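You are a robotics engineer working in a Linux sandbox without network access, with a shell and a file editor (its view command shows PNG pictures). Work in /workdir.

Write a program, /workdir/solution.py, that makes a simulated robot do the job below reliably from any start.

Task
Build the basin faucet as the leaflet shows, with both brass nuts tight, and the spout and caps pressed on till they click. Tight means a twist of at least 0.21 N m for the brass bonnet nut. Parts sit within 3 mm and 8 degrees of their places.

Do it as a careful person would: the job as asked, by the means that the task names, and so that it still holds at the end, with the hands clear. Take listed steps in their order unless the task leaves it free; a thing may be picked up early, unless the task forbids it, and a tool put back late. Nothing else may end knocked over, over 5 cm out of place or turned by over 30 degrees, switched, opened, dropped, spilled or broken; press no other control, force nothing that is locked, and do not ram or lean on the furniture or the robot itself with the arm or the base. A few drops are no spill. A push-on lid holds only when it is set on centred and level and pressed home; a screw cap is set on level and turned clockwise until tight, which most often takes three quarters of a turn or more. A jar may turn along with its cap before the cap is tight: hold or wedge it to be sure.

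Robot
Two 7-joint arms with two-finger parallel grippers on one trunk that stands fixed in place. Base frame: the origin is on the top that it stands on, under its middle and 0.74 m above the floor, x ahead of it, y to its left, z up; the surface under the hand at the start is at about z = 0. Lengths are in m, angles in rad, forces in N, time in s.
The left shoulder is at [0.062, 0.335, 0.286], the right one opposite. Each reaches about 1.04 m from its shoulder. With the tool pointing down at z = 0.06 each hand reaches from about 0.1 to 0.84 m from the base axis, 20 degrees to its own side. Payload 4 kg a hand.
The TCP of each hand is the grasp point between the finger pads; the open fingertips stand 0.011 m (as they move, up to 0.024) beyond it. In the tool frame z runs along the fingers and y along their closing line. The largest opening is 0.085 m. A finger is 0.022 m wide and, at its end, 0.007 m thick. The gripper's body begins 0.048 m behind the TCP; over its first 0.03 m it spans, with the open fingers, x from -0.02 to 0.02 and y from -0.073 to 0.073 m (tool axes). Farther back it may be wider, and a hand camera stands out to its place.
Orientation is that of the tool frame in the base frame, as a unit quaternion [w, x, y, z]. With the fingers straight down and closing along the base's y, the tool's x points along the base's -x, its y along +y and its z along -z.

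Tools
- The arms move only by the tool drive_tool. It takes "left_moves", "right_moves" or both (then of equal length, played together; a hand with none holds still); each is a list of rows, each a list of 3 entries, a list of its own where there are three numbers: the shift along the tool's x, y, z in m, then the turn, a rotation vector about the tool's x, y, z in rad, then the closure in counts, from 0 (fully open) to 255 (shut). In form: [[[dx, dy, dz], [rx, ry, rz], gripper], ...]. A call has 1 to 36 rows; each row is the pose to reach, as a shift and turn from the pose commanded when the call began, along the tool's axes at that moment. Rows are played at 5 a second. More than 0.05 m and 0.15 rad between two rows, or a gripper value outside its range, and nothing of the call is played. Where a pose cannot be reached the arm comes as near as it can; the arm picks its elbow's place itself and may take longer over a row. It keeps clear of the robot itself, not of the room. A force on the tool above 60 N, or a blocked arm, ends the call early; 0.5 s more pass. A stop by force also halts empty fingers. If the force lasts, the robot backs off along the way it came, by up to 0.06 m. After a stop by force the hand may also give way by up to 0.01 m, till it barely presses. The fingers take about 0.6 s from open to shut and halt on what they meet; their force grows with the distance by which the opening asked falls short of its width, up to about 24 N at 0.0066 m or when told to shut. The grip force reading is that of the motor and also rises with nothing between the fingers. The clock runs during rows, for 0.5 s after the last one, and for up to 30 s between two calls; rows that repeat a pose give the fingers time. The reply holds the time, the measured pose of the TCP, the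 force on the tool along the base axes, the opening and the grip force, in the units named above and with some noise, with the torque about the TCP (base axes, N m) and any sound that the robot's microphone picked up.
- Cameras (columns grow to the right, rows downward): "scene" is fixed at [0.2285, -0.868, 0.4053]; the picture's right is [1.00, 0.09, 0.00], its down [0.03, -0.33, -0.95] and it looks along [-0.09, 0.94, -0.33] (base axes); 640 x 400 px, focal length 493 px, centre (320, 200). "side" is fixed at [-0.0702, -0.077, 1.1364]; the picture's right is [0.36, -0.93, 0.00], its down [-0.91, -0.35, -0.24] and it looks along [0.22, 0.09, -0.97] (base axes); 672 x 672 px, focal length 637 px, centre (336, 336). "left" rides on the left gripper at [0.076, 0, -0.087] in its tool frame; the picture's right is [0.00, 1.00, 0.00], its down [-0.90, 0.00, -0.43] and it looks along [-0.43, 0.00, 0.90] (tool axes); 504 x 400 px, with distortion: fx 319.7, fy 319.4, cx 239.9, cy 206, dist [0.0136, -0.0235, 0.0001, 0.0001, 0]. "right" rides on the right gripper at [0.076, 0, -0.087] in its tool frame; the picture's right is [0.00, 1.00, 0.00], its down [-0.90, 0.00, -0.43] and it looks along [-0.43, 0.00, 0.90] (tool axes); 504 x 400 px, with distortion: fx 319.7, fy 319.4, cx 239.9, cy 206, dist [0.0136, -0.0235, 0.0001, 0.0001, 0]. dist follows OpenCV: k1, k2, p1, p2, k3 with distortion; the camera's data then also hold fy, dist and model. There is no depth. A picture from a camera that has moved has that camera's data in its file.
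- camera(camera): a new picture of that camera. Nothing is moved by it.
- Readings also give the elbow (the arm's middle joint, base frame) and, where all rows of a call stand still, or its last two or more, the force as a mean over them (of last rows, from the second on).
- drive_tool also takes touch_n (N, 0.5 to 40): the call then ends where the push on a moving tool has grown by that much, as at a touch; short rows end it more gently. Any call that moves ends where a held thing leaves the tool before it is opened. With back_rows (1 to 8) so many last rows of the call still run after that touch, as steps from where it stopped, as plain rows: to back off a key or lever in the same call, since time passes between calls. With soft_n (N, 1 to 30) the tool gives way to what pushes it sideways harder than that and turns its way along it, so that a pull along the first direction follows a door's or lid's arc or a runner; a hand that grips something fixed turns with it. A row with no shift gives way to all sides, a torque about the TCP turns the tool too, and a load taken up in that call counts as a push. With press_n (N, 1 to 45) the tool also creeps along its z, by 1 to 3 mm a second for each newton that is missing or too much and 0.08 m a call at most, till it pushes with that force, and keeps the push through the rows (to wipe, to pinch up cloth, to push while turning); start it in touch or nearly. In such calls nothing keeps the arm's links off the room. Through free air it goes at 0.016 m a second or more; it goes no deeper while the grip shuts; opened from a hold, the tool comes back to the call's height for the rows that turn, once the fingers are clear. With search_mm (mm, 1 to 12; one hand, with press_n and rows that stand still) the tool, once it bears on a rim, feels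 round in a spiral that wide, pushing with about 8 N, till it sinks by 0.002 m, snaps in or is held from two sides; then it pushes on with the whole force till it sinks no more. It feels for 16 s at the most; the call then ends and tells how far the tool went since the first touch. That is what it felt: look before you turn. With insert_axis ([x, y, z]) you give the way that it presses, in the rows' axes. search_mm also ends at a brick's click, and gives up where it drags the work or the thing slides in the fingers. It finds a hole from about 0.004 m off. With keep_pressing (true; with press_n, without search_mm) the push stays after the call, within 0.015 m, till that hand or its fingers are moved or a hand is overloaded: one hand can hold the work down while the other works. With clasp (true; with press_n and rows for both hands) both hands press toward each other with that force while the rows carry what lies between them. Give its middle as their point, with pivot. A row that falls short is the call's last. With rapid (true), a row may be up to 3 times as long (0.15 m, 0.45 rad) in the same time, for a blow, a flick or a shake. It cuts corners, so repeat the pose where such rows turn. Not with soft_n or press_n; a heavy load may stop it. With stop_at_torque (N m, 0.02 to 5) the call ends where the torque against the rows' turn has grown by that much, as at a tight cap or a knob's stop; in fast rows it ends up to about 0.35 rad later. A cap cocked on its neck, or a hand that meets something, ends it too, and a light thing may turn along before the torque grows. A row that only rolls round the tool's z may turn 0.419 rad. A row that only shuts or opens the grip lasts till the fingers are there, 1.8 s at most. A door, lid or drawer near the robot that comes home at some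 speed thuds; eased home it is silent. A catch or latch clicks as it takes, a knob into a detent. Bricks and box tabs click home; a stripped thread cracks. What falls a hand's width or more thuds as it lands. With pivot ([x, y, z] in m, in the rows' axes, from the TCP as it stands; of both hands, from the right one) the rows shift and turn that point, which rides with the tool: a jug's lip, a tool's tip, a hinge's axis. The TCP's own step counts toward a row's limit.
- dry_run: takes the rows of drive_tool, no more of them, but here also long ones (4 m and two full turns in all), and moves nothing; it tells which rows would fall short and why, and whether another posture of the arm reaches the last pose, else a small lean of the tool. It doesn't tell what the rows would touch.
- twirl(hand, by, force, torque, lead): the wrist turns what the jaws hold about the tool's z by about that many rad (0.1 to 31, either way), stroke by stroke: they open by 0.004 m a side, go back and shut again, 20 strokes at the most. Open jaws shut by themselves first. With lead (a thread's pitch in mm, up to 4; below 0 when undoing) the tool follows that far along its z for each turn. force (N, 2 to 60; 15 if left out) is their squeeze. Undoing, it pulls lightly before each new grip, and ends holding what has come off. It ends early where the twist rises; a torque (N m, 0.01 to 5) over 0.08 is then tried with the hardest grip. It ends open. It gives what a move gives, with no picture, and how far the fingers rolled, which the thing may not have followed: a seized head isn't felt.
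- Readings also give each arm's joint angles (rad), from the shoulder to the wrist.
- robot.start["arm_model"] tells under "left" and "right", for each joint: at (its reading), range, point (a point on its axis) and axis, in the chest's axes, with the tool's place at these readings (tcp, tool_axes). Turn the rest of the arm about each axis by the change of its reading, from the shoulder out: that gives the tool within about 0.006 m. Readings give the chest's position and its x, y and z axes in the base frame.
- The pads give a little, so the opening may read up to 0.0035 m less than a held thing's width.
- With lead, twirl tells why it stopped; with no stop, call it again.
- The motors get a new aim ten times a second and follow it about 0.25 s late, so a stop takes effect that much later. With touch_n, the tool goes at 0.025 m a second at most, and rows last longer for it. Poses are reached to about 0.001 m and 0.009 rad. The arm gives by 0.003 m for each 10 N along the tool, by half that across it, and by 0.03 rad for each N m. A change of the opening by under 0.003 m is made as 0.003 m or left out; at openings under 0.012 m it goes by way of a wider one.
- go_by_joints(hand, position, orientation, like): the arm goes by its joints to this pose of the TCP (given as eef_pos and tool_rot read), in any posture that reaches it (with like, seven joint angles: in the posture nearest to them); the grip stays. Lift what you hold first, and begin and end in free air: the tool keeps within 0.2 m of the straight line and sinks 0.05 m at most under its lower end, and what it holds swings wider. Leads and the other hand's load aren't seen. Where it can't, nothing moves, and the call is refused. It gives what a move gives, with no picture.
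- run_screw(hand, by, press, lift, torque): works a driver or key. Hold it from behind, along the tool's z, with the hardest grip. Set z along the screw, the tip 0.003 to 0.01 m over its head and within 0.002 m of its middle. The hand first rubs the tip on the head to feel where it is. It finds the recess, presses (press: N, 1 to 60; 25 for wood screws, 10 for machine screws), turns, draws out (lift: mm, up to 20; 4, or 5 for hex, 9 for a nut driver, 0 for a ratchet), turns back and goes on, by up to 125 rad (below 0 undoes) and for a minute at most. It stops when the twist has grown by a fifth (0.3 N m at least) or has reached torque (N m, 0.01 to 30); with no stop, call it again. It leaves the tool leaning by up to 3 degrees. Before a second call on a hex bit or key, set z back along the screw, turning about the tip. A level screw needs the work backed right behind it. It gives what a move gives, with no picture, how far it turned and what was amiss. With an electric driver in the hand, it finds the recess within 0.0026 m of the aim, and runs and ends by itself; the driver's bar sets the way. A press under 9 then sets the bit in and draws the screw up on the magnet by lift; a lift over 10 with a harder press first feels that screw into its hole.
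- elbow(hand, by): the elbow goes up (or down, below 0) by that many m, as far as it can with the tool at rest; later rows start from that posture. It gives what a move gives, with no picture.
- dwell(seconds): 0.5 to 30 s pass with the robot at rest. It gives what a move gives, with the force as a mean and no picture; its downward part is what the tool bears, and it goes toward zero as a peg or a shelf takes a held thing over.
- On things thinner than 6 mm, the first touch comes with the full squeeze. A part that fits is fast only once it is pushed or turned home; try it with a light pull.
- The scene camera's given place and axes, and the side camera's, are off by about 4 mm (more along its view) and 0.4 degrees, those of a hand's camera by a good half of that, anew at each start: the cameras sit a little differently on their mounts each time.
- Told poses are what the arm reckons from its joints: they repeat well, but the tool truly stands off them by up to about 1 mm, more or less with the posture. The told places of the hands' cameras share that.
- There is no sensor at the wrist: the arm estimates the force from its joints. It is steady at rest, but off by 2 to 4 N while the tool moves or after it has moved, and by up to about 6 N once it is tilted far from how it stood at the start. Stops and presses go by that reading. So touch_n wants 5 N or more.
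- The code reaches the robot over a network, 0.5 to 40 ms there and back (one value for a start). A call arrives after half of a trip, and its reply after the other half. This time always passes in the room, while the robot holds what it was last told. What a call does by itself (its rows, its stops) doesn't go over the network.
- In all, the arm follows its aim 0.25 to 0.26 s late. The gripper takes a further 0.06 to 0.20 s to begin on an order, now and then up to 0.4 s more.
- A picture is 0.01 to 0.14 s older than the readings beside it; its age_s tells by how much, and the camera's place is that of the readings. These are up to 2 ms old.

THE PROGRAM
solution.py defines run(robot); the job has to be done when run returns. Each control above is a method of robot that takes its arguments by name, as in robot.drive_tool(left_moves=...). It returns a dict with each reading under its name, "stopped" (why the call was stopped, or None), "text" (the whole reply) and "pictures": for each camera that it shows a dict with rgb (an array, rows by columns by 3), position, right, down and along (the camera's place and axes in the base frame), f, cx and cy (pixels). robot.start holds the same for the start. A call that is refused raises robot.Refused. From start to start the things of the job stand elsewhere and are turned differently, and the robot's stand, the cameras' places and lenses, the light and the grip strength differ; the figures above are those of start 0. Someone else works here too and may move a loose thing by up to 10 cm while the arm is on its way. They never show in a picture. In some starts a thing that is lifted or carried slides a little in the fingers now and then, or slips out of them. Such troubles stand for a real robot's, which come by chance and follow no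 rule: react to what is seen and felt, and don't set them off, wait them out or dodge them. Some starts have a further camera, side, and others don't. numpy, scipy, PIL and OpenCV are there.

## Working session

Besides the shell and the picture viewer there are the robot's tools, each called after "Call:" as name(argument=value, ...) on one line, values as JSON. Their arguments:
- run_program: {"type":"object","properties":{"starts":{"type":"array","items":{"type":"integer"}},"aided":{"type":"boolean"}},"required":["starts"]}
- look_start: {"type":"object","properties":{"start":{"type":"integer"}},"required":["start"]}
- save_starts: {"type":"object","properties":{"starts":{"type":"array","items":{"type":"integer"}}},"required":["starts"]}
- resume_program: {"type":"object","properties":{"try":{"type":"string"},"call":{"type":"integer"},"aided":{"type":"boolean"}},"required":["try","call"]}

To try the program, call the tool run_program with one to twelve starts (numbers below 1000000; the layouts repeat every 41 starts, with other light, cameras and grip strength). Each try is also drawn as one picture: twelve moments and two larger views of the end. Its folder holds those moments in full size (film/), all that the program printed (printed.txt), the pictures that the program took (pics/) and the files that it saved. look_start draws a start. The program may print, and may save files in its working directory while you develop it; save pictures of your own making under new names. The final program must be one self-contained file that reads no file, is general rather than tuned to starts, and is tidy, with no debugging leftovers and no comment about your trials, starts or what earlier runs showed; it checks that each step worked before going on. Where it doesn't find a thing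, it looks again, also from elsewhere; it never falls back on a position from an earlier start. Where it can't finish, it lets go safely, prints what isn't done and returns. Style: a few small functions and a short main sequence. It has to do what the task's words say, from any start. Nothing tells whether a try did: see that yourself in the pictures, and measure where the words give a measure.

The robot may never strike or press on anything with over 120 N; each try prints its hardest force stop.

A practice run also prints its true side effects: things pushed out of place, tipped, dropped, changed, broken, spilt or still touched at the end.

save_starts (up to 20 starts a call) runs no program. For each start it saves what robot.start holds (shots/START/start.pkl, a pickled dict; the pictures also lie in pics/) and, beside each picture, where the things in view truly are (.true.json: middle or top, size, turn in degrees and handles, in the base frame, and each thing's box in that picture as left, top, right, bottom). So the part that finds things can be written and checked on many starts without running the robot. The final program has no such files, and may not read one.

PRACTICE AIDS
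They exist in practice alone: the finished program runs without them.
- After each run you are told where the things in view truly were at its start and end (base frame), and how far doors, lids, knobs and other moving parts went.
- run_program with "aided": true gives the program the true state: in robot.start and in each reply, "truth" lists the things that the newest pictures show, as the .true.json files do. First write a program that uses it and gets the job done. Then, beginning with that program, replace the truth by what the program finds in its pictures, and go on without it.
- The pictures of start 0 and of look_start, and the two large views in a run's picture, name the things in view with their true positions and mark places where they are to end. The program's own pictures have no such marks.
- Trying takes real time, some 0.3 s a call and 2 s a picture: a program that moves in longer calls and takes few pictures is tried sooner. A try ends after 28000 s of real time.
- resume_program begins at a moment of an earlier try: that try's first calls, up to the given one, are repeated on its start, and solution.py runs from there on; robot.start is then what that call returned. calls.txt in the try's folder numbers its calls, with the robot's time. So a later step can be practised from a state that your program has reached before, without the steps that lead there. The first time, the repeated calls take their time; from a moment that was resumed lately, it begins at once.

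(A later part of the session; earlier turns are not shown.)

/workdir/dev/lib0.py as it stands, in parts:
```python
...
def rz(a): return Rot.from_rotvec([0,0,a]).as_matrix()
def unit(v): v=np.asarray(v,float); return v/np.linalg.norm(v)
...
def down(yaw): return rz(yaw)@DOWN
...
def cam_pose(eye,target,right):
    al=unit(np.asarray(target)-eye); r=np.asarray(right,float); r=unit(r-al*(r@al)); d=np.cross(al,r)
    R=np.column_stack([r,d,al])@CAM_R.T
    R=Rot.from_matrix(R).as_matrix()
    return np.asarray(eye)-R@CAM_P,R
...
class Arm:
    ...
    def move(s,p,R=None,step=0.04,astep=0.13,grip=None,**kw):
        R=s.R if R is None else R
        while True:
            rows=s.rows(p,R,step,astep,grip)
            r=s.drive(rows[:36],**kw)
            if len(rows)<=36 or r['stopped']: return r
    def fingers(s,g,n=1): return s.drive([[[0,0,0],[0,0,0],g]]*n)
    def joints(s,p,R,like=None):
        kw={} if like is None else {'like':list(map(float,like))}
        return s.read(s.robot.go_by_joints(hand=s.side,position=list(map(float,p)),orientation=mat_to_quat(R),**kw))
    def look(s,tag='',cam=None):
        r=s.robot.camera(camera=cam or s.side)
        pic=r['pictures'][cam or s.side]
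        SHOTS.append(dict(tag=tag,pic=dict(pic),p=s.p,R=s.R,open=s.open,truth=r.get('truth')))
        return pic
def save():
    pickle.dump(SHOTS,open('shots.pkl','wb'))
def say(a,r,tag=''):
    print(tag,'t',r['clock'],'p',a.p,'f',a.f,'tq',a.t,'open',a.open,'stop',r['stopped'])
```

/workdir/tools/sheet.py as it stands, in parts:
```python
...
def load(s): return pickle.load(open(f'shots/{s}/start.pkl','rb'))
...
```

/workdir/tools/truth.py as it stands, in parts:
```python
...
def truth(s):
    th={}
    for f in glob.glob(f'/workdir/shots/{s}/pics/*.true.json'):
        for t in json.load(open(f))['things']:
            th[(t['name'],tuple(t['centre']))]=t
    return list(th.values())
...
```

View /workdir/out/a.png

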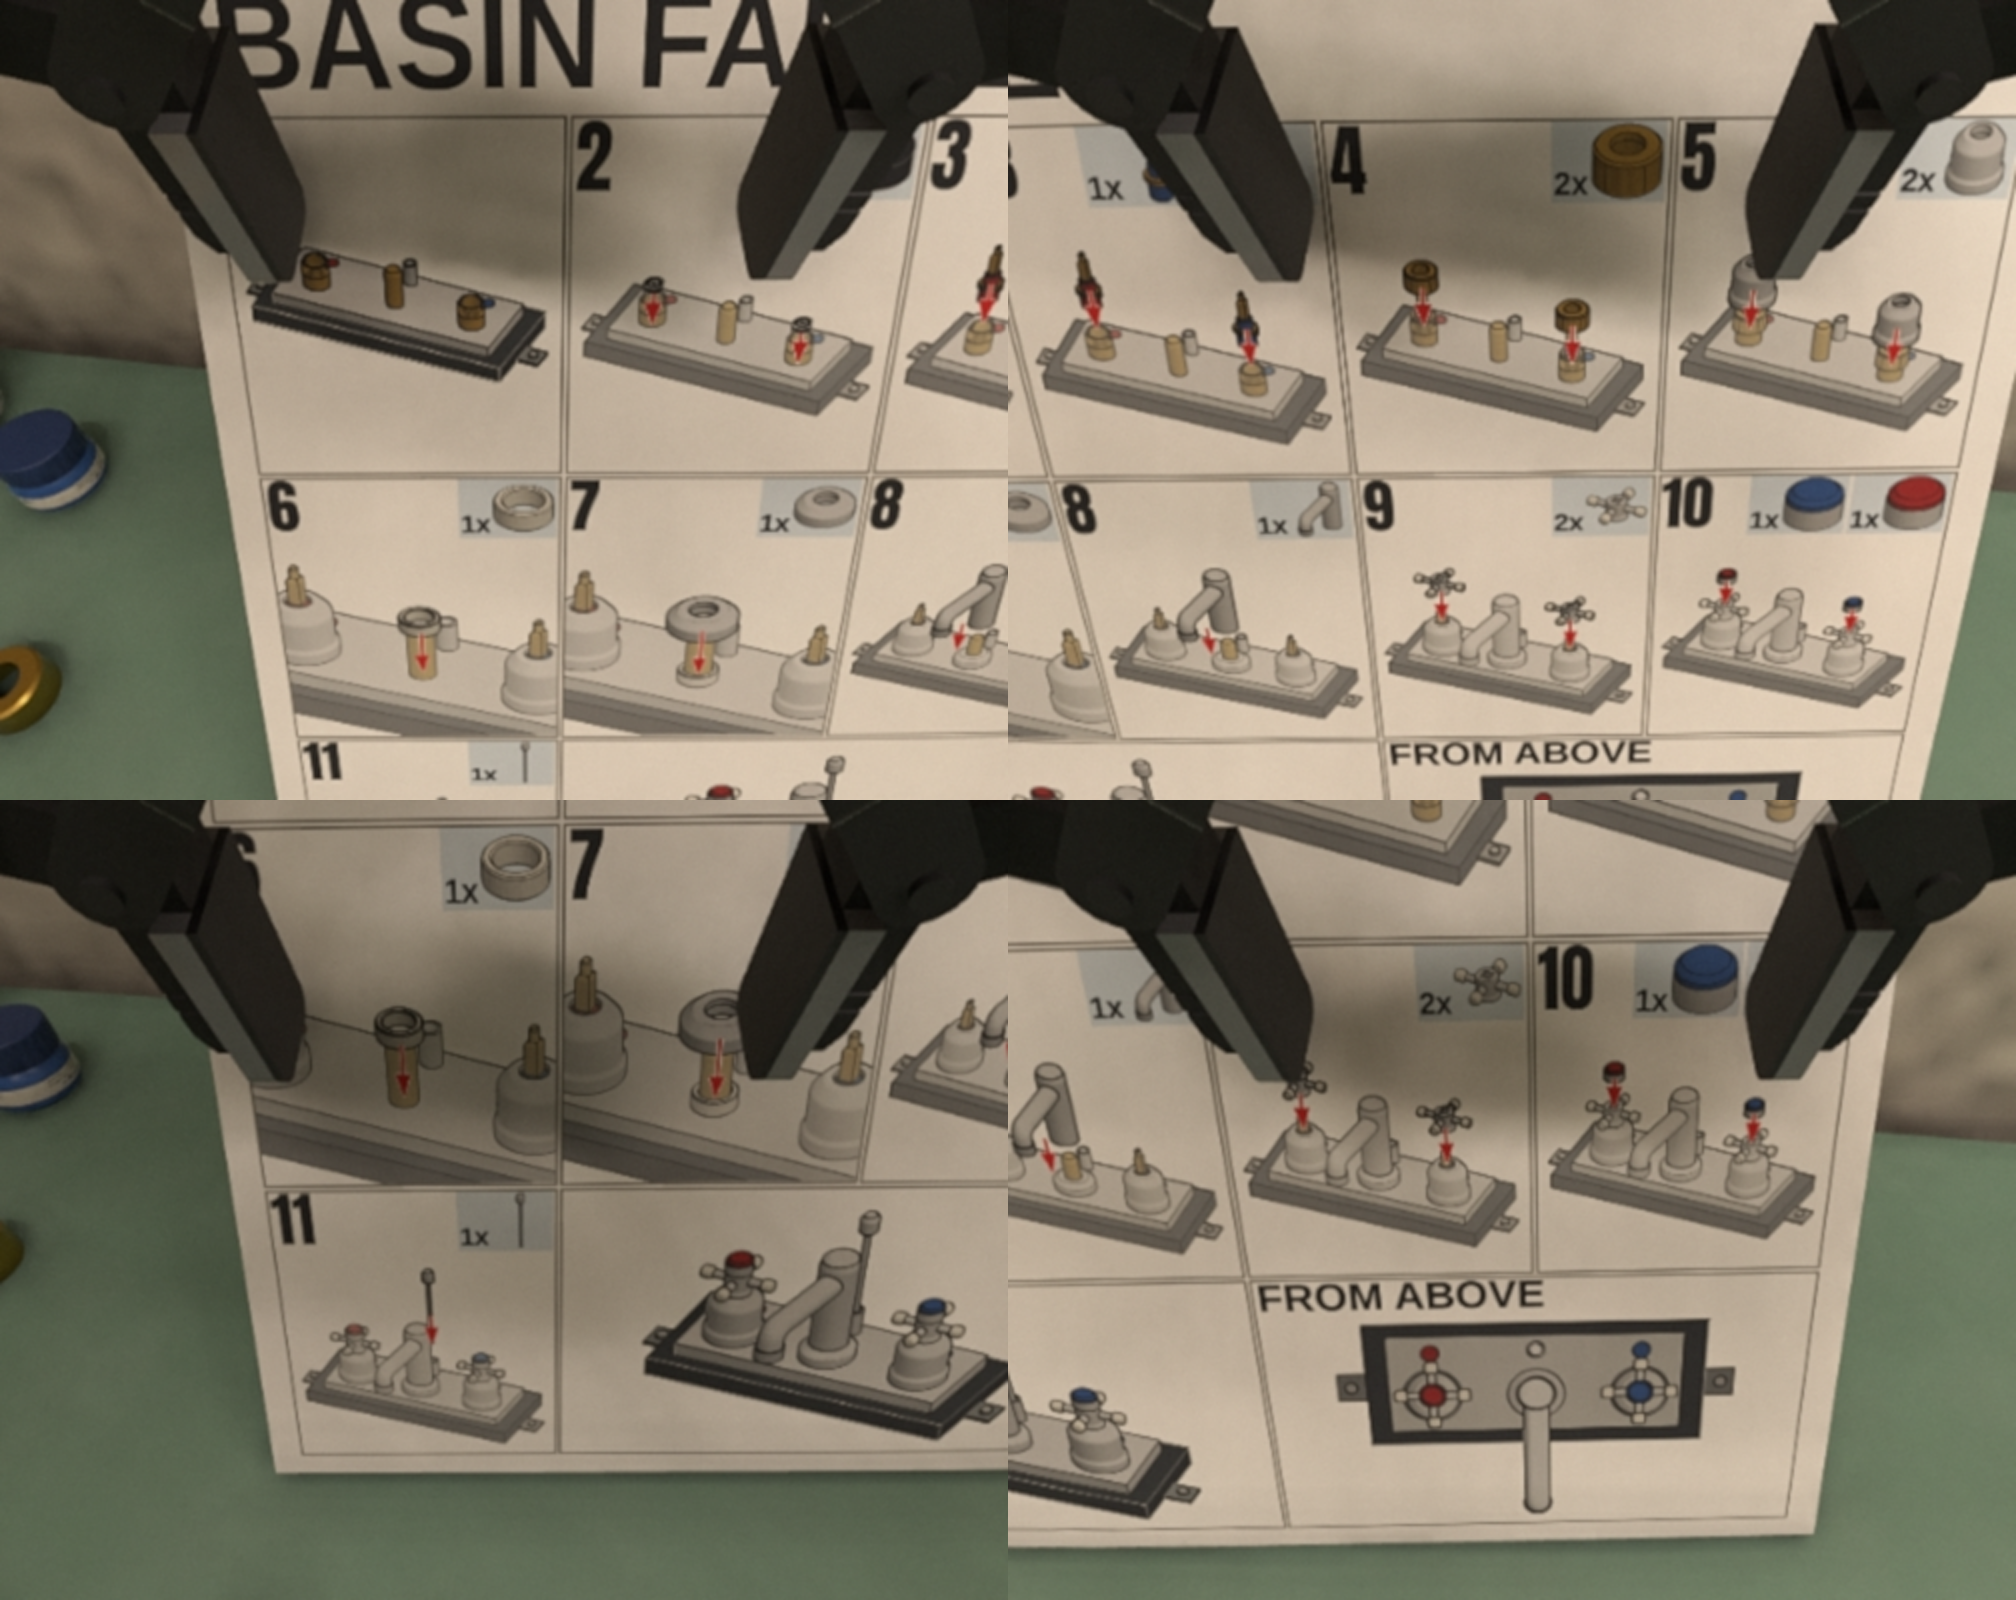

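View /workdir/out/c.png

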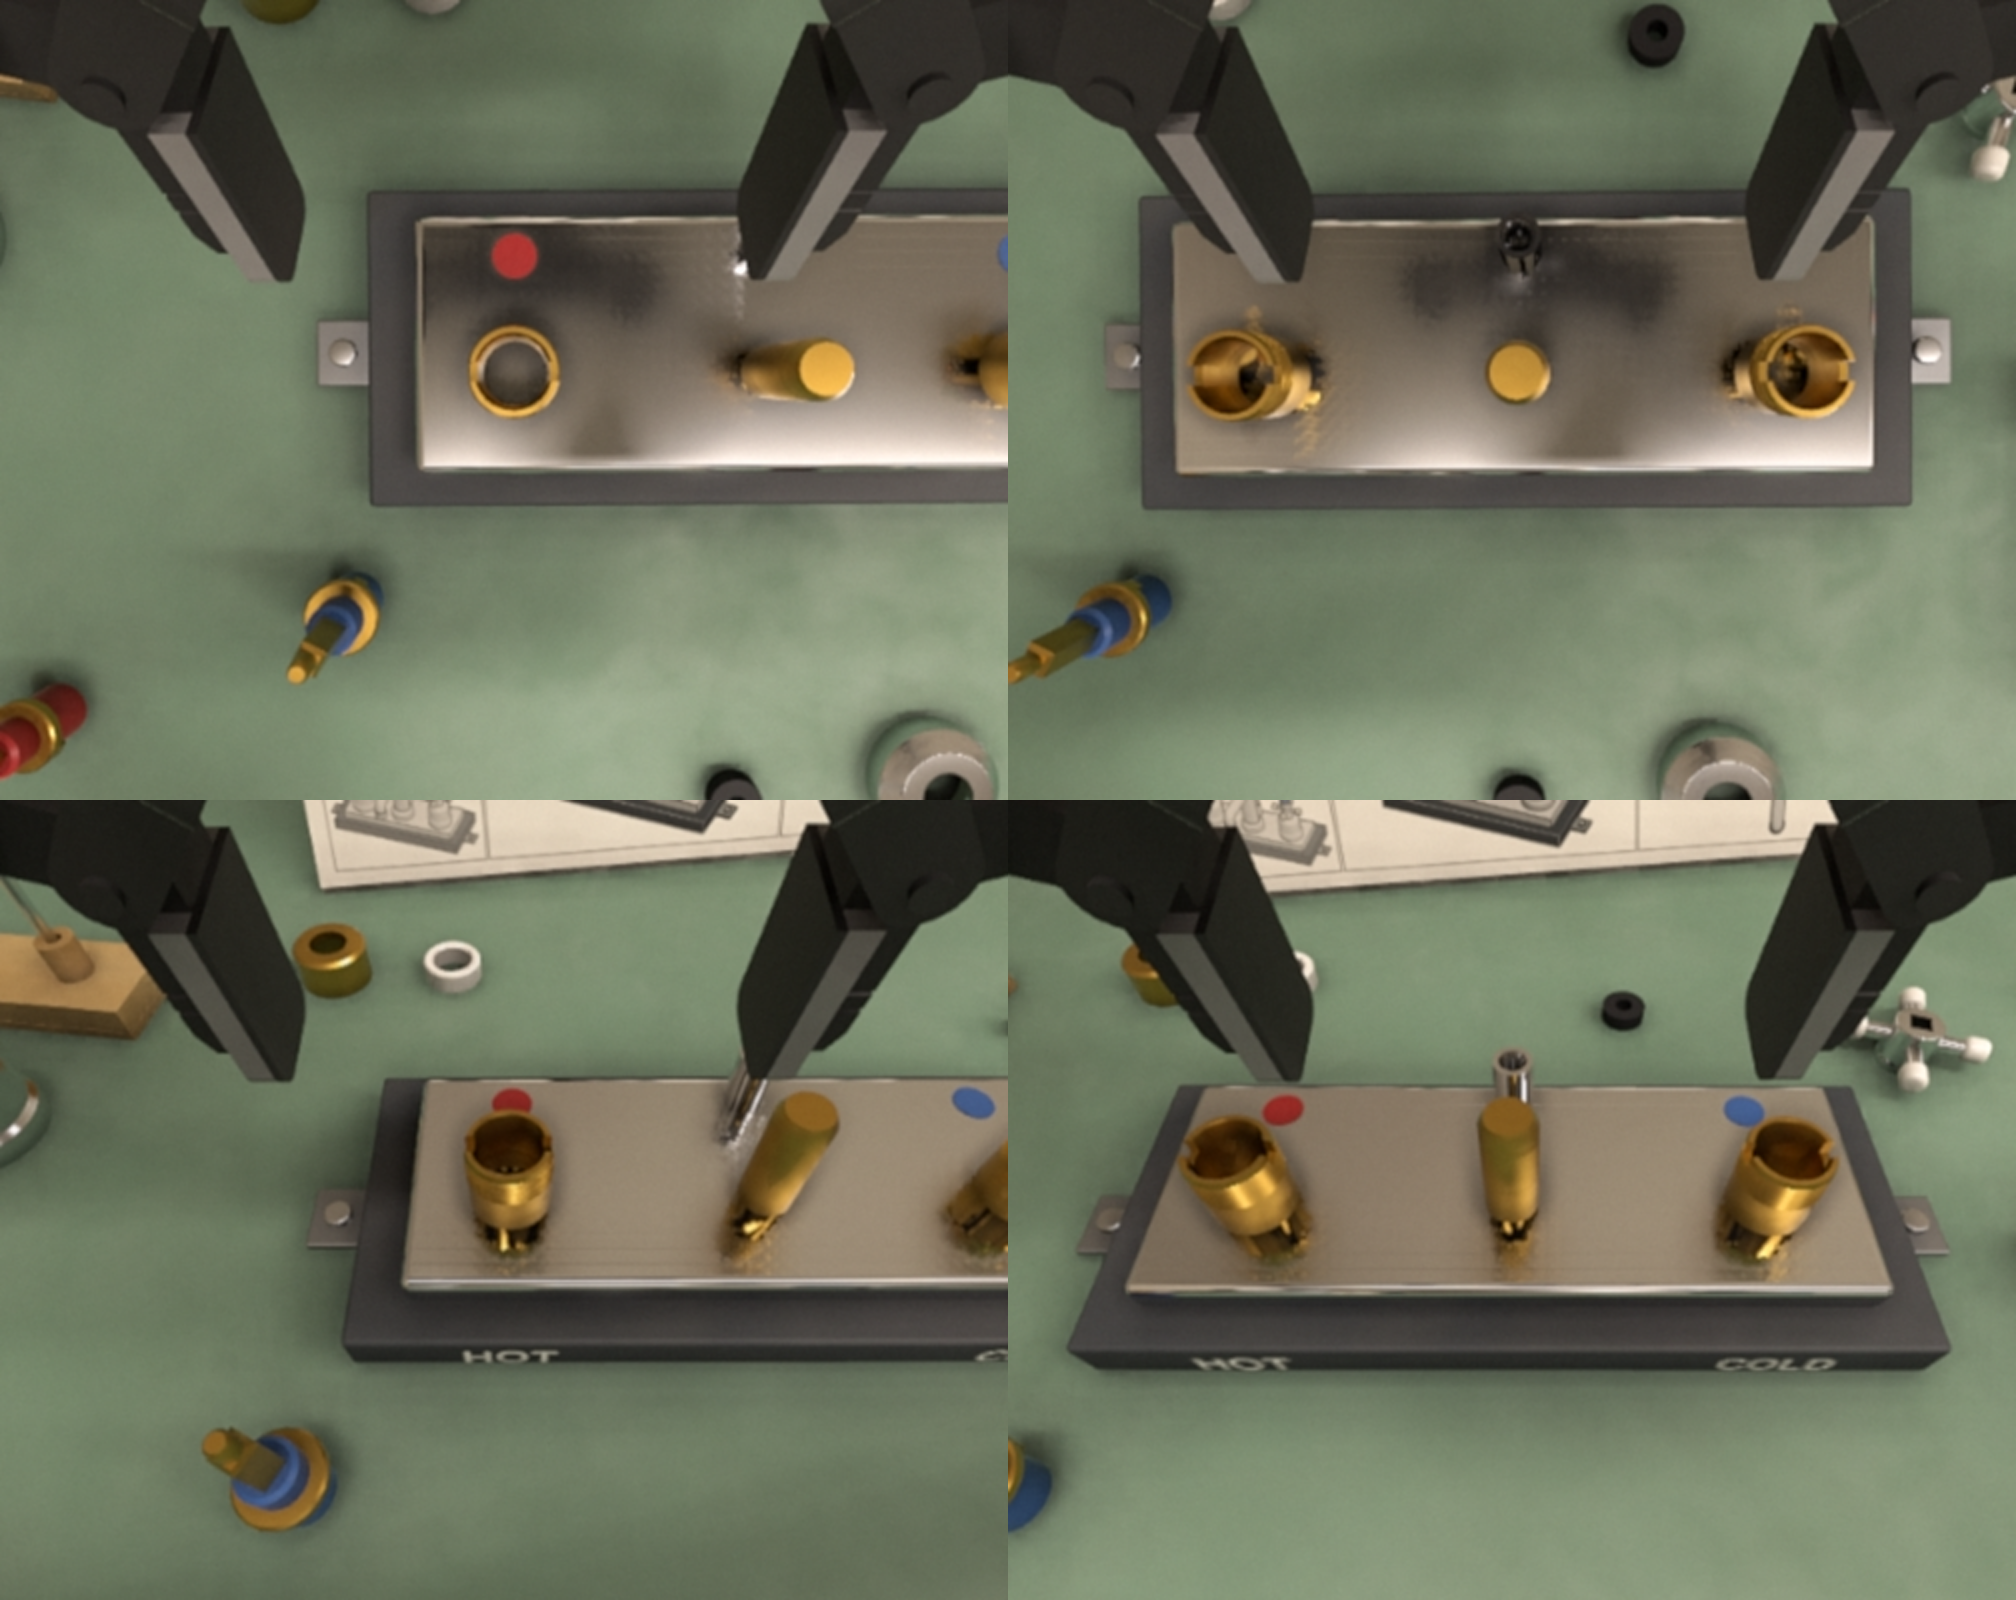

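```bash
cd /workdir; cat >> dev/lib0.py <<'E'

class Kin:
    def __init__(s,start,side):
        m=start['arm_model'][side]; o=np.array(start['chest position'])
        s.at=np.array(m['at']); s.lim=np.array(m['range']); s.pt=np.array(m['point'])+o
        s.ax=np.array([unit(a) for a in m['axis']]); s.tcp=np.array(m['tcp'])+o
        s.R0=Rot.from_matrix(np.array(m['tool_axes']).T).as_matrix()
    def fk(s,q):
        R=np.eye(3); t=np.zeros(3); P=[];A=[]
        Rs=Rot.from_rotvec(s.ax*(q-s.at)[:,None]).as_matrix()
        for i in range(7):
            P.append(R@s.pt[i]+t); A.append(R@s.ax[i])
            t=t+R@(s.pt[i]-Rs[i]@s.pt[i]); R=R@Rs[i]
        return R@s.tcp+t,R@s.R0,np.array(P),np.array(A)
    def ik(s,p,R,q3=0.0):
        w=p-0.3095*R[:,2]-s.pt[1]
        az=np.arctan2(w[1],w[0]); d=np.linalg.norm(w); a,b=0.4208,0.3143
        c=(d*d-a*a-b*b)/(2*a*b)
        if abs(c)>0.999: return None
        q4=np.arccos(c); q2=np.arctan2(np.hypot(w[0],w[1]),w[2])-np.arctan2(b*np.sin(q4),a+b*np.cos(q4))
        q=np.array([az*s.ax[0][2],q2,0,q4,0,0,0])
        _,R1,P,A=s.fk(q)
        # wrist: rotation about A[4],A[5],A[6]
        z=R[:,2]; f=unit(P[5]-P[4]); 
        best=None
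        for sg in (1,):
            n=unit(np.cross(f,z))
            q[4]=np.arctan2(np.cross(A[5],n)@A[4],A[5]@n); q[5]=np.arccos(np.clip(f@z,-1,1))
            if abs(q[4])>2.0: q[4]-=np.pi*np.sign(q[4]); q[5]*=-1
            _,R2,_,A2=s.fk(q)
            q[6]=np.arctan2(np.cross(R2[:,0],R[:,0])@A2[6],R2[:,0]@R[:,0])
        for it in range(8):
            p1,R1,P,A=s.fk(q)
            e=np.r_[p-p1,Rot.from_matrix(R@R1.T).as_rotvec()]
            if np.abs(e).max()<2e-4: break
            J=np.vstack([np.cross(A,p1-P).T,A.T]); J[:,2]=0
            q=q+np.clip(J.T@np.linalg.solve(J@J.T+1e-6*np.eye(6),e),-.3,.3)
        else: return None
        q[6]=(q[6]+np.pi)%(2*np.pi)-np.pi
        return q
    def margin(s,q): return np.minimum(q-s.lim[:,0],s.lim[:,1]-q)
E
cat > tools/reach.py <<'E'
import sys; sys.path[:0]=['/workdir/dev','/workdir/tools']
from lib0 import *; from truth import truth
d=pickle.load(open('shots/0/start.pkl','rb'))
K={s:Kin(d,s) for s in('left','right')}
for s,k in K.items():
    p,R,P,A=k.fk(np.zeros(7)); print(s,np.round(P,4),np.round(A,2),p,np.round(R,2))
    for yaw in (0,1.57,3.14): print(np.round(k.ik(np.array([0.4,0.33 if s=='left' else -0.33,0.1]),down(yaw)),2))
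def mintilt(k,c):
    u=c-k.pt[1]; az=np.arctan2(u[1],u[0])
    for t in sorted(np.arange(-60,61,2),key=abs):
        R=rz(az)@Rot.from_rotvec([0,-np.radians(t),0]).as_matrix()@down(np.pi)
        q=k.ik(c,R)
        if q is not None and k.margin(q)[:6].min()>0.05 and q[3]>0.25: return t
    return 99
for s in range(41):
    out=[]
    for t in truth(s):
        c=np.array(t['centre'])+[0,0,0.01]
        m=[mintilt(K[a],c) for a in K]
        if 0 not in m: out.append((t['name'][:12],t['centre'][:2],[int(x) for x in m]))
    print(s,out)
E
python3 tools/reach.py
```

```text
left [[0.06   0.3302 0.1574]
 [0.06   0.3356 0.2857]
 [0.06   0.342  0.4961]
 [0.06   0.3356 0.7065]
 [0.0601 0.3292 0.9149]
 [0.06   0.3291 1.0209]
 [0.0601 0.3289 1.1884]] [[ 0.  0. -1.]
 [ 0.  1.  0.]
 [ 0. -0.  1.]
 [ 0.  1. -0.]
 [-0.  0.  1.]
 [ 0.  1. -0.]
 [ 0.  0.  1.]] [0.06016963 0.32887282 1.33041379] [[-1.  0.  0.]
 [-0. -1.  0.]
 [ 0.  0.  1.]]
[-0.    0.41  0.    2.15 -0.    0.58 -3.14]
[-0.    0.41  0.    2.15 -0.    0.58  1.57]
[-0.    0.41  0.    2.15 -0.    0.58  0.01]
right [[ 0.06   -0.3298  0.1574]
 [ 0.06   -0.3351  0.2857]
 [ 0.06   -0.3415  0.4961]
 [ 0.06   -0.3352  0.7065]
 [ 0.06   -0.3288  0.9149]
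 [ 0.06   -0.3287  1.0209]
 [ 0.06   -0.3284  1.1883]] [[ 0.  0.  1.]
 [ 0.  1.  0.]
 [ 0. -0. -1.]
 [ 0.  1.  0.]
 [ 0. -0. -1.]
 [-0.  1. -0.]
 [ 0. -0. -1.]] [ 0.06003682 -0.3284773   1.33038908] [[-1. -0. -0.]
 [ 0. -1.  0.]
 [-0.  0.  1.]]
[-0.    0.41  0.    2.15  0.    0.58 -3.14]
[-0.    0.41  0.    2.15  0.    0.58 -1.57]
[-0.    0.41  0.    2.15  0.    0.58  0.  ]
0 [('red valve ca', [0.184, 0.407], [-22, 4])]
1 []
2 [('rubber seat', [0.211, 0.435], [-14, 10]), ('chrome valve', [0.155, 0.455], [-20, 12]), ('chrome spout', [0.284, -0.386], [6, -6])]
3 [('red valve ca', [0.896, 0.149], [26, 50]), ('chrome valve', [0.874, 0.069], [24, 36]), ('rubber seat', [0.807, -0.116], [28, 10]), ('blue valve c', [0.747, 0.051], [4, 12]), ('drain lift r', [0.799, -0.045], [20, 14])]
4 [('chrome valve', [0.253, 0.442], [-6, 14])]
5 [('chrome valve', [0.243, 0.472], [-6, 18]), ('cross handle', [0.179, -0.401], [4, -24])]
6 [('blue index c', [0.207, -0.398], [4, -18])]
7 [('chrome valve', [0.278, 0.38], [-6, 4]), ('cross handle', [0.296, -0.376], [4, -4]), ('nylon bushin', [0.209, -0.398], [4, -18])]
8 [('brass bonnet', [0.12, 0.422], [-30, 6])]
9 [('cross handle', [0.302, -0.364], [2, -2])]
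10 [('red valve ca', [0.217, 0.507], [-4, 24]), ('rubber seat', [0.193, 0.418], [-20, 6]), ('brass bonnet', [0.1, 0.414], [-34, 4])]
11 [('chrome spout', [0.199, -0.515], [26, -6])]
12 [('nylon bushin', [0.294, -0.41], [10, -2])]
13 [('chrome valve', [0.805, 0.103], [10, 26]), ('drain lift r', [0.752, -0.063], [14, 4]), ('brass bonnet', [0.793, 0.289], [2, 50]), ('brass bonnet', [0.92, 0.25], [26, 99])]
14 [('chrome valve', [0.759, 0.021], [8, 12]), ('chrome valve', [0.995, 0.166], [46, 99]), ('drain lift r', [0.776, -0.122], [24, 6]), ('brass bonnet', [0.911, 0.127], [30, 52])]
15 []
16 [('red index ca', [0.154, -0.555], [32, -4])]
17 [('red valve ca', [0.078, 0.509], [-14, 22]), ('rubber seat', [0.256, 0.391], [-10, 4]), ('chrome valve', [0.236, 0.467], [-6, 18])]
18 []
19 [('cross handle', [0.277, -0.459], [18, -2]), ('nylon bushin', [0.149, -0.539], [28, -6]), ('chrome spout', [0.222, -0.384], [2, -18])]
20 [('chrome valve', [0.166, 0.439], [-20, 10])]
21 [('rubber seat', [0.312, 0.355], [-2, 2]), ('rubber seat', [0.167, 0.454], [-18, 12]), ('chrome spout', [0.234, -0.45], [14, -10])]
22 [('brass bonnet', [0.258, 0.433], [-8, 12])]
23 [('rubber seat', [0.199, 0.408], [-20, 6])]
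24 [('chrome valve', [0.253, 0.446], [-6, 14]), ('brass bonnet', [0.178, 0.401], [-24, 4])]
25 []
26 [('red valve ca', [0.115, 0.448], [-26, 10])]
27 [('chrome valve', [0.845, 0.209], [14, 48]), ('drain lift r', [0.767, -0.117], [22, 4]), ('brass bonnet', [0.841, 0.058], [20, 28])]
28 [('chrome spout', [0.176, -0.508], [24, -8])]
29 [('cross handle', [0.09, -0.455], [12, -26]), ('red index ca', [0.21, -0.432], [10, -16]), ('blue index c', [0.122, -0.545], [30, -6])]
30 [('brass bonnet', [0.263, 0.483], [-2, 22])]
31 []
32 [('brass bonnet', [0.229, 0.436], [-12, 12])]
33 [('rubber seat', [0.125, 0.506], [-14, 22]), ('blue valve c', [0.276, 0.445], [-2, 16])]
34 []
35 [('chrome valve', [0.875, -0.179], [50, 20]), ('blue valve c', [0.949, -0.166], [99, 36]), ('chrome valve', [0.987, 0.104], [48, 99]), ('drain lift r', [0.739, -0.057], [12, 2])]
36 []
37 []
38 [('rubber seat', [0.227, 0.482], [-6, 20]), ('brass bonnet', [0.077, 0.456], [-26, 12])]
39 [('cross handle', [0.216, -0.41], [6, -16]), ('cross handle', [0.052, -0.432], [8, -32])]
40 [('cross handle', [0.207, -0.451], [14, -14]), ('cross handle', [-0.01, -0.451], [12, -24])]
```

```bash
cd /workdir; cat >> dev/lib0.py <<'E'

def goto(a,p,R):
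    k=Kin(a.robot.start,a.side); q=k.ik(np.asarray(p,float),R)
    if q is None: print('no ik',a.side,p); return a.joints(p,R)
    r=a.joints(p,R,like=q)
    if np.abs(a.q-q).max()>0.2: print('posture differs',np.round(q,2),a.q)
    return r
def count(w): return int(np.clip(round(255*(1-w/0.085)),0,255))
E
cat > dev/e2.py <<'E'
def run(robot):
    L=Arm(robot,'left'); Rr=Arm(robot,'right')
    T=robot.start['truth']
    if isinstance(T,dict): T=T['things']
    def find(n,near): return min([t for t in T if t['name']==n],key=lambda t:np.hypot(t['centre'][0]-near[0],t['centre'][1]-near[1]))
    t0=time.time()
    r=goto(L,[0.4,0.35,0.3],down(np.pi/2)); print(r['text']); print(time.time()-t0)
    r=goto(Rr,[0.4,-0.35,0.3],down(-np.pi/2)); say(Rr,r)
    # viewer left, holder right
    c=np.array([0.38,-0.02,0.3])
    def show(H,V,sg,items):
        p,R=cam_pose(c+[0,sg*0.17,0],c,[sg,0,0])
        goto(V,p,R); say(V,V.r,'viewer')
        for name,near,yaw,z,w in items:
            t=find(name,near); x,y,_=t['centre']
            if yaw is None: yaw=np.radians(t['yaw']+45)%(np.pi/2)+np.pi/2
            G=down(yaw)
            goto(H,[x,y,0.2],G); H.fingers(count(w+0.02))
            H.move([x,y,z+0.05],G); H.look(name+' pre'); H.move([x,y,z],G,step=0.02)
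            r=H.fingers(255); say(H,r,name+' grasp'); print('gf',r[H.side+'_grasp_force'])
            H.move([x,y,0.22],G); H.look(name+' held')
            A=down(-sg*np.pi/2)
            goto(H,c+[0,-sg*0.02,0.012],A); V.look(name+' side')
            B=Rot.from_rotvec([sg*1.1,0,0]).as_matrix()@A
            H.move(c+[0,-sg*0.02,0.0],B); V.look(name+' under'); say(H,H.r)
            H.move(c+[0,-sg*0.05,0.012],A)
            goto(H,[x,y,0.2],G); H.move([x,y,z+0.01],G); H.move([x,y,z+0.0005],G); H.fingers(count(w+0.02)); H.move([x,y,0.2],G)
            print('time',time.time()-t0,H.r['clock']); save()
    show(Rr,L,1,[('blue valve cartridge',(0.2,0.3),np.pi/2,0.053,0.02),('cross handle',(0.4,0),None,0.018,0.04),('red index cap',(0.3,-0.2),np.pi/2,0.023,0.021),('chrome spout collar',(0.15,0.1),np.pi,0.022,0.044),('rubber seat',(0.42,0.11),np.pi,0.025,0.019)])
    goto(Rr,[0.4,-0.35,0.3],down(-np.pi/2)); Rr.fingers(0); goto(L,[0.4,0.35,0.3],down(np.pi/2))
    show(L,Rr,-1,[('brass bonnet nut',(0.45,0.32),np.pi/2,0.025,0.033),('chrome valve cover',(0.35,0.45),np.pi,0.03,0.046),('drain lift rod',(0.42,0.43),np.pi,0.115,0.014)])
    save()
E
cat dev/lib0.py dev/e2.py > solution.py
```

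```text
(no output)
```

Call:
run_program(starts=[0], aided=true)

```text
start 0: the program crashed; ended at 24 s after 4 calls; force stops 0; side effects: none; picture: runs/007_start0/film.png
truly, at the start (base frame, m): rubber seat middle [0.425, 0.113, 0.004], turned 84.0 degrees; red valve cartridge middle [0.184, 0.407, 0.031], turned 60.0 degrees; chrome valve cover middle [0.355, 0.449, 0.021], turned -152.0 degrees; cross handle middle [0.095, -0.208, 0.01], turned -167.0 degrees; rubber seat middle [0.151, 0.163, 0.004], turned 133.0 degrees; blue valve cartridge middle [0.224, 0.298, 0.031], turned -27.0 degrees; chrome valve cover middle [0.203, 0.541, 0.021], turned -9.0 degrees; cross handle middle [0.4, -0.007, 0.01], turned -18.0 degrees; nylon bushing middle [0.448, 0.27, 0.005], turned 56.0 degrees; chrome spout collar middle [0.157, 0.091, 0.007], turned -30.0 degrees; drain lift rod middle [0.428, 0.434, 0.062], turned -98.0 degrees; brass bonnet nut middle [0.449, 0.325, 0.009], turned -169.0 degrees; red index cap middle [0.313, -0.198, 0.007], turned 128.0 degrees; brass bonnet nut middle [0.576, 0.501, 0.009], turned -167.0 degrees; blue index cap middle [0.292, -0.328, 0.007], turned 85.0 degrees; chrome spout middle [0.24, -0.067, 0.013], turned -179.0 degrees
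truly, at the end (base frame, m): rubber seat middle [0.425, 0.113, 0.004], turned 84.0 degrees; red valve cartridge middle [0.184, 0.407, 0.031], turned 60.0 degrees; chrome valve cover middle [0.355, 0.449, 0.021], turned -152.0 degrees; cross handle middle [0.095, -0.208, 0.01], turned -167.0 degrees; rubber seat middle [0.151, 0.163, 0.004], turned 133.0 degrees; blue valve cartridge middle [0.224, 0.298, 0.031], turned -27.0 degrees; chrome valve cover middle [0.203, 0.541, 0.021], turned -9.0 degrees; cross handle middle [0.4, -0.007, 0.01], turned -18.0 degrees; nylon bushing middle [0.448, 0.27, 0.005], turned 56.0 degrees; chrome spout collar middle [0.157, 0.091, 0.007], turned -30.0 degrees; drain lift rod middle [0.428, 0.434, 0.062], turned -98.0 degrees; brass bonnet nut middle [0.449, 0.325, 0.009], turned -169.0 degrees; red index cap middle [0.313, -0.198, 0.007], turned 128.0 degrees; brass bonnet nut middle [0.576, 0.501, 0.009], turned -167.0 degrees; blue index cap middle [0.292, -0.328, 0.007], turned 85.0 degrees; chrome spout middle [0.24, -0.067, 0.013], turned -179.0 degrees
clock: 13.1
left_eef_pos: [0.4, 0.3504, 0.2999]
left_tool_rot: [-0.001, -0.707, 0.707, 0.001]
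left_force: [1.7, -0.4, 0.0]
left_torque: [-0.01, 0.11, -0.15]
left_opening: 0.0852
left_grasp_force: 0.1
left_joint angles: [-0.04, 0.098, 0.024, 1.78, -0.002, 1.265, 1.637]
left_elbow: [0.1011, 0.3372, 0.705]
right_eef_pos: [0.4528, -0.0797, 0.2957]
right_tool_rot: [0.0, 0.001, 1.0, 0.0]
right_force: [0.1, -0.1, 0.0]
right_torque: [0.01, 0.01, 0.0]
right_opening: 0.0852
right_grasp_force: 0.0
right_joint angles: [0.354, 0.41, -0.321, 1.398, 0.129, 1.353, 2.463]
right_elbow: [0.2179, -0.278, 0.6718]
chest position: [-0.0, 0.0002, 0.2857]
chest axes: [[1.0, 0.0, 0.0], [0.0, 1.0, 0.0], [0.0, 0.0, 1.0]]
14.341078042984009
 t 16.2 p [ 0.4    -0.3499  0.3   ] f [0.5 0.  0.7] tq [-0.04  0.14 -0.02] open 0.0852 stop None
viewer t 23.9 p [0.3799 0.039  0.3314] f [1.4 1.1 0.9] tq [-0.18 -0.08 -0.51] open 0.0852 stop None
Traceback (most recent call last):
  File "solution.py", line 129, in run
    show(Rr,L,1,[('blue valve cartridge',(0.2,0.3),np.pi/2,0.053,0.02),('cross handle',(0.4,0),None,0.018,0.04),('red index cap',(0.3,-0.2),np.pi/2,0.023,0.021),('chrome spout collar',(0.15,0.1),np.pi,0.022,0.044),('rubber seat',(0.42,0.11),np.pi,0.025,0.019)])
    ~~~~^^^^^^^^^^^^^^^^^^^^^^^^^^^^^^^^^^^^^^^^^^^^^^^^^^^^^^^^^^^^^^^^^^^^^^^^^^^^^^^^^^^^^^^^^^^^^^^^^^^^^^^^^^^^^^^^^^^^^^^^^^^^^^^^^^^^^^^^^^^^^^^^^^^^^^^^^^^^^^^^^^^^^^^^^^^^^^^^^^^^^^^^^^^^^^^^^^^^^^^^^^^^^^^^^^^^^^^^^^^^^^^^^^^^^^^^^^^^^^^^^^^^^^^^^^^^^
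  File "solution.py", line 118, in show
    goto(H,[x,y,0.2],G); H.fingers(count(w+0.02))
    ~~~~^^^^^^^^^^^^^^^
  File "solution.py", line 97, in goto
    r=a.joints(p,R,like=q)
  File "solution.py", line 42, in joints
    return s.read(s.robot.go_by_joints(hand=s.side,position=list(map(float,p)),orientation=mat_to_quat(R),**kw))
                  ~~~~~~~~~~~~~~~~~~~~^^^^^^^^^^^^^^^^^^^^^^^^^^^^^^^^^^^^^^^^^^^^^^^^^^^^^^^^^^^^^^^^^^^^^^^^^
Refused: it found no way there; nothing moved
```

```bash
cd /workdir; cat > dev/e2.py <<'E'
def run(robot):
    L=Arm(robot,'left'); Rr=Arm(robot,'right')
    T=robot.start['truth']
    if isinstance(T,dict): T=T['things']
    def find(n,near): return min([t for t in T if t['name']==n],key=lambda t:np.hypot(t['centre'][0]-near[0],t['centre'][1]-near[1]))
    t0=time.time()
    r=goto(L,[0.35,0.5,0.3],down(np.pi))
    r=goto(Rr,[0.4,-0.35,0.3],down(-np.pi/2)); say(Rr,r)
    c=np.array([0.38,-0.02,0.3])
    def show(H,V,sg,items):
        p,R=cam_pose(c+[0,sg*0.17,0],c,[sg,0,0])
        for name,near,yaw,z,w in items:
          try:
            t=find(name,near); x,y,_=t['centre']
            if yaw is None: yaw=np.radians(t['yaw']+45)%(np.pi/2)-np.pi
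            G=down(yaw)
            if name.startswith('blue'): G=Rot.from_rotvec([0.1,0,0]).as_matrix()@down(-np.pi/2)
            goto(H,[x,y,0.2],G); H.fingers(count(w+0.02))
            H.move([x,y,z+0.05],G); H.look(name+' pre'); H.move([x,y,z],G,step=0.02)
            r=H.fingers(255); say(H,r,name+' grasp'); print('gf',r[H.side+'_grasp_force'])
            H.move([x,y,0.22],G); H.look(name+' held')
            A=down(-sg*np.pi/2)
            goto(H,c+[0,-sg*0.05,0.012],A); goto(V,p,R);H.move(c+[0,-sg*0.0,0.012],A); V.look(name+' side'); say(H,H.r)
            B=Rot.from_rotvec([sg*1.1,0,0]).as_matrix()@A
            H.move(c+[0,-sg*0.01,0.0],B); V.look(name+' under'); say(H,H.r)
            H.move(c+[0,-sg*0.05,0.012],A)
            V.move(p+[0,sg*0.3,0.05],R)
            goto(H,[x,y,0.2],G); H.move([x,y,z+0.01],G); H.move([x,y,z+0.0005],G); H.fingers(count(w+0.02)); H.move([x,y,0.2],G)
            print('time',time.time()-t0,H.r['clock']); save()
          except robot.Refused as e: print('refused',name,e)
    show(Rr,L,1,[('blue valve cartridge',(0.2,0.3),-np.pi/2,0.055,0.02),('cross handle',(0.4,0),None,0.02,0.04),('red index cap',(0.3,-0.2),-np.pi/2,0.026,0.021),('chrome spout collar',(0.15,0.1),np.pi,0.022,0.044),('rubber seat',(0.42,0.11),np.pi,0.025,0.019)])
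    goto(Rr,[0.4,-0.35,0.3],down(-np.pi/2)); Rr.fingers(0); goto(L,[0.4,0.35,0.3],down(np.pi/2))
    show(L,Rr,-1,[('brass bonnet nut',(0.45,0.32),np.pi/2,0.025,0.033),('chrome valve cover',(0.35,0.45),np.pi,0.03,0.046),('drain lift rod',(0.42,0.43),np.pi,0.125,0.014)])
    save()
E
cat dev/lib0.py dev/e2.py > solution.py
```

```text
(no output)
```

Call:
run_program(starts=[0], aided=true)

```text
start 0: the program ran to its end; ended at 303 s after 173 calls; force stops 0; side effects: none; picture: runs/008_start0/film.png
truly, at the start (base frame, m): rubber seat middle [0.425, 0.113, 0.004], turned 84.0 degrees; red valve cartridge middle [0.184, 0.407, 0.031], turned 60.0 degrees; chrome valve cover middle [0.355, 0.449, 0.021], turned -152.0 degrees; cross handle middle [0.095, -0.208, 0.01], turned -167.0 degrees; rubber seat middle [0.151, 0.163, 0.004], turned 133.0 degrees; blue valve cartridge middle [0.224, 0.298, 0.031], turned -27.0 degrees; chrome valve cover middle [0.203, 0.541, 0.021], turned -9.0 degrees; cross handle middle [0.4, -0.007, 0.01], turned -18.0 degrees; nylon bushing middle [0.448, 0.27, 0.005], turned 56.0 degrees; chrome spout collar middle [0.157, 0.091, 0.007], turned -30.0 degrees; drain lift rod middle [0.428, 0.434, 0.062], turned -98.0 degrees; brass bonnet nut middle [0.449, 0.325, 0.009], turned -169.0 degrees; red index cap middle [0.313, -0.198, 0.007], turned 128.0 degrees; brass bonnet nut middle [0.576, 0.501, 0.009], turned -167.0 degrees; blue index cap middle [0.292, -0.328, 0.007], turned 85.0 degrees; chrome spout middle [0.24, -0.067, 0.013], turned -179.0 degrees
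truly, at the end (base frame, m): rubber seat middle [0.425, 0.113, 0.004], turned 84.0 degrees; red valve cartridge middle [0.184, 0.407, 0.031], turned 60.0 degrees; chrome valve cover middle [0.356, 0.449, 0.021], turned -151.0 degrees; cross handle middle [0.095, -0.208, 0.01], turned -167.0 degrees; rubber seat middle [0.151, 0.163, 0.004], turned 133.0 degrees; blue valve cartridge middle [0.224, 0.302, 0.031], turned 0.0 degrees; chrome valve cover middle [0.203, 0.541, 0.021], turned -9.0 degrees; cross handle middle [0.4, -0.007, 0.01], turned -18.0 degrees; nylon bushing middle [0.448, 0.27, 0.005], turned 56.0 degrees; chrome spout collar middle [0.157, 0.091, 0.007], turned -30.0 degrees; drain lift rod middle [0.428, 0.432, 0.062], turned -101.0 degrees; brass bonnet nut middle [0.449, 0.326, 0.009], turned -168.0 degrees; red index cap middle [0.313, -0.198, 0.007], turned 128.0 degrees; brass bonnet nut middle [0.576, 0.501, 0.009], turned -167.0 degrees; blue index cap middle [0.292, -0.328, 0.007], turned 85.0 degrees; chrome spout middle [0.24, -0.067, 0.013], turned -179.0 degrees
 None
time 66.34669733047485 46.2
cross handle grasp t 53.5 p [ 0.4008 -0.0054  0.0234] f [-0.1  2.2  8.2] tq [-0.06  0.07  0.06] open 0.03 stop None
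gf 23.8
 t 62.9 p [ 0.3801 -0.0192  0.3121] f [-0.9  0.8  1. ] tq [-0.05 -0.13  0.05] open 0.03 stop None
 t 65.3 p [ 0.38   -0.0305  0.2996] f [1.2 0.3 4.6] tq [-0.59  0.24  0.16] open 0.03 stop None
time 110.57390069961548 79.3
red index cap grasp t 88.7 p [ 0.314  -0.1978  0.0268] f [-0.2  0.7  0.7] tq [-0.1  -0.02  0.1 ] open 0.0208 stop None
gf 24.3
 t 96.3 p [ 0.3789 -0.0202  0.3117] f [0.3 0.4 1.9] tq [0.01 0.03 0.06] open 0.0208 stop None
 t 98.7 p [ 0.381  -0.0296  0.3006] f [1.7 1.5 5.4] tq [-0.81  0.29  0.25] open 0.0208 stop None
time 154.92181396484375 110.7
chrome spout collar grasp t 123.7 p [0.1571 0.0911 0.0222] f [-0.5  1.3  1.4] tq [-0.14  0.02  0.09] open 0.044 stop None
gf 23.6
 t 136.3 p [ 0.3787 -0.0197  0.3116] f [-0.3  1.4  0.4] tq [-0.19  0.02 -0.03] open 0.044 stop None
 t 138.7 p [ 0.3803 -0.0303  0.3   ] f [1.  1.  5.4] tq [-0.77  0.26  0.17] open 0.044 stop None
time 214.2170295715332 155.2
rubber seat grasp t 162.0 p [0.4243 0.1129 0.024 ] f [-0.4  0.6  1.2] tq [-0.03  0.13  0.02] open 0.0164 stop None
gf 23.7
 t 173.2 p [ 0.3805 -0.0194  0.3121] f [-0.1  0.1  1.1] tq [-0.07 -0.04  0.1 ] open 0.0164 stop None
 t 175.7 p [ 0.3801 -0.03    0.3008] f [1.7 0.5 5. ] tq [-0.71  0.23  0.23] open 0.0164 stop None
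time 270.759560585022 191.0
brass bonnet nut grasp t 213.7 p [0.4497 0.3256 0.0249] f [ 0.  -0.6  1.4] tq [ 0.04 -0.04 -0.04] open 0.0324 stop None
gf 23.9
 t 226.6 p [ 0.3794 -0.0204  0.3121] f [0.5 1.4 1.1] tq [-0.3  -0.16  0.  ] open 0.032 stop None
 t 229.1 p [ 0.3804 -0.0098  0.2997] f [ 1.5 -0.3  0.1] tq [-0.05  0.09 -0.3 ] open 0.032 stop None
time 359.5155439376831 241.5
chrome valve cover grasp t 250.8 p [0.3548 0.4488 0.0319] f [-0.8 -0.5  7.1] tq [-0.02 -0.08 -0.06] open 0.0424 stop None
gf 23.3
 t 259.8 p [ 0.38   -0.0195  0.3123] f [ 0.6  0.4 -0.3] tq [ 0.03 -0.13 -0.12] open 0.0424 stop None
 t 262.2 p [ 0.3807 -0.0099  0.2998] f [ 1.7 -1.4  1.1] tq [ 0.33 -0.06 -0.33] open 0.0424 stop None
time 428.4676892757416 275.1
drain lift rod grasp t 280.4 p [0.4279 0.4339 0.1247] f [ 1.5 -1.6  2.9] tq [0.04 0.03 0.15] open 0.0136 stop None
gf 23.4
 t 288.6 p [ 0.3804 -0.0203  0.3119] f [-0.4  1.6  2. ] tq [-0.04 -0.04 -0.03] open 0.0136 stop None
 t 291.1 p [ 0.3797 -0.01    0.3002] f [1.8 0.1 1.5] tq [ 0.02  0.01 -0.4 ] open 0.0136 stop None
time 477.9434950351715 302.6
```

```bash
cd /workdir; head -5 runs/008_start0/printed.txt; python3 - <<'E'
import pickle,numpy as np,cv2
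S=pickle.load(open('/workdir/runs/008_start0/shots.pkl','rb'))
def crop(s):
    im=s['pic']['rgb'][:,:,::-1]
    if 'side' in s['tag'] or 'under' in s['tag']: im=im[106:306,140:340]
    elif 'pre' in s['tag']: im=im[140:340,140:340]
    else: im=im[190:390,140:340]
    return cv2.resize(im[::-1,::-1],None,fx=2.5,fy=2.5,interpolation=cv2.INTER_CUBIC)
rows=[np.hstack([crop(s) for s in S[i:i+4]]) for i in range(0,len(S),4)]
cv2.imwrite('out/a.png',np.vstack(rows[:4])); cv2.imwrite('out/b.png',np.vstack(rows[4:]))
E
```

```text
 t 13.1 p [ 0.4002 -0.3498  0.3002] f [-0.8  0.8  1.6] tq [-0.07  0.09  0.06] open 0.0852 stop None
blue valve cartridge grasp t 22.0 p [0.2246 0.2996 0.0582] f [-0.2 -0.2  7.7] tq [ 0.1  -0.04 -0.07] open 0.008 stop None
gf 23.1
 t 31.5 p [ 0.3801 -0.0194  0.3119] f [-0.9 -0.8  0.4] tq [ 0.19 -0.05  0.01] open 0.008 stop None
 t 34.0 p [ 0.3802 -0.0301  0.3   ] f [1.5 0.3 5.7] tq [-0.82  0.25  0.17] open 0.008 stop None
```

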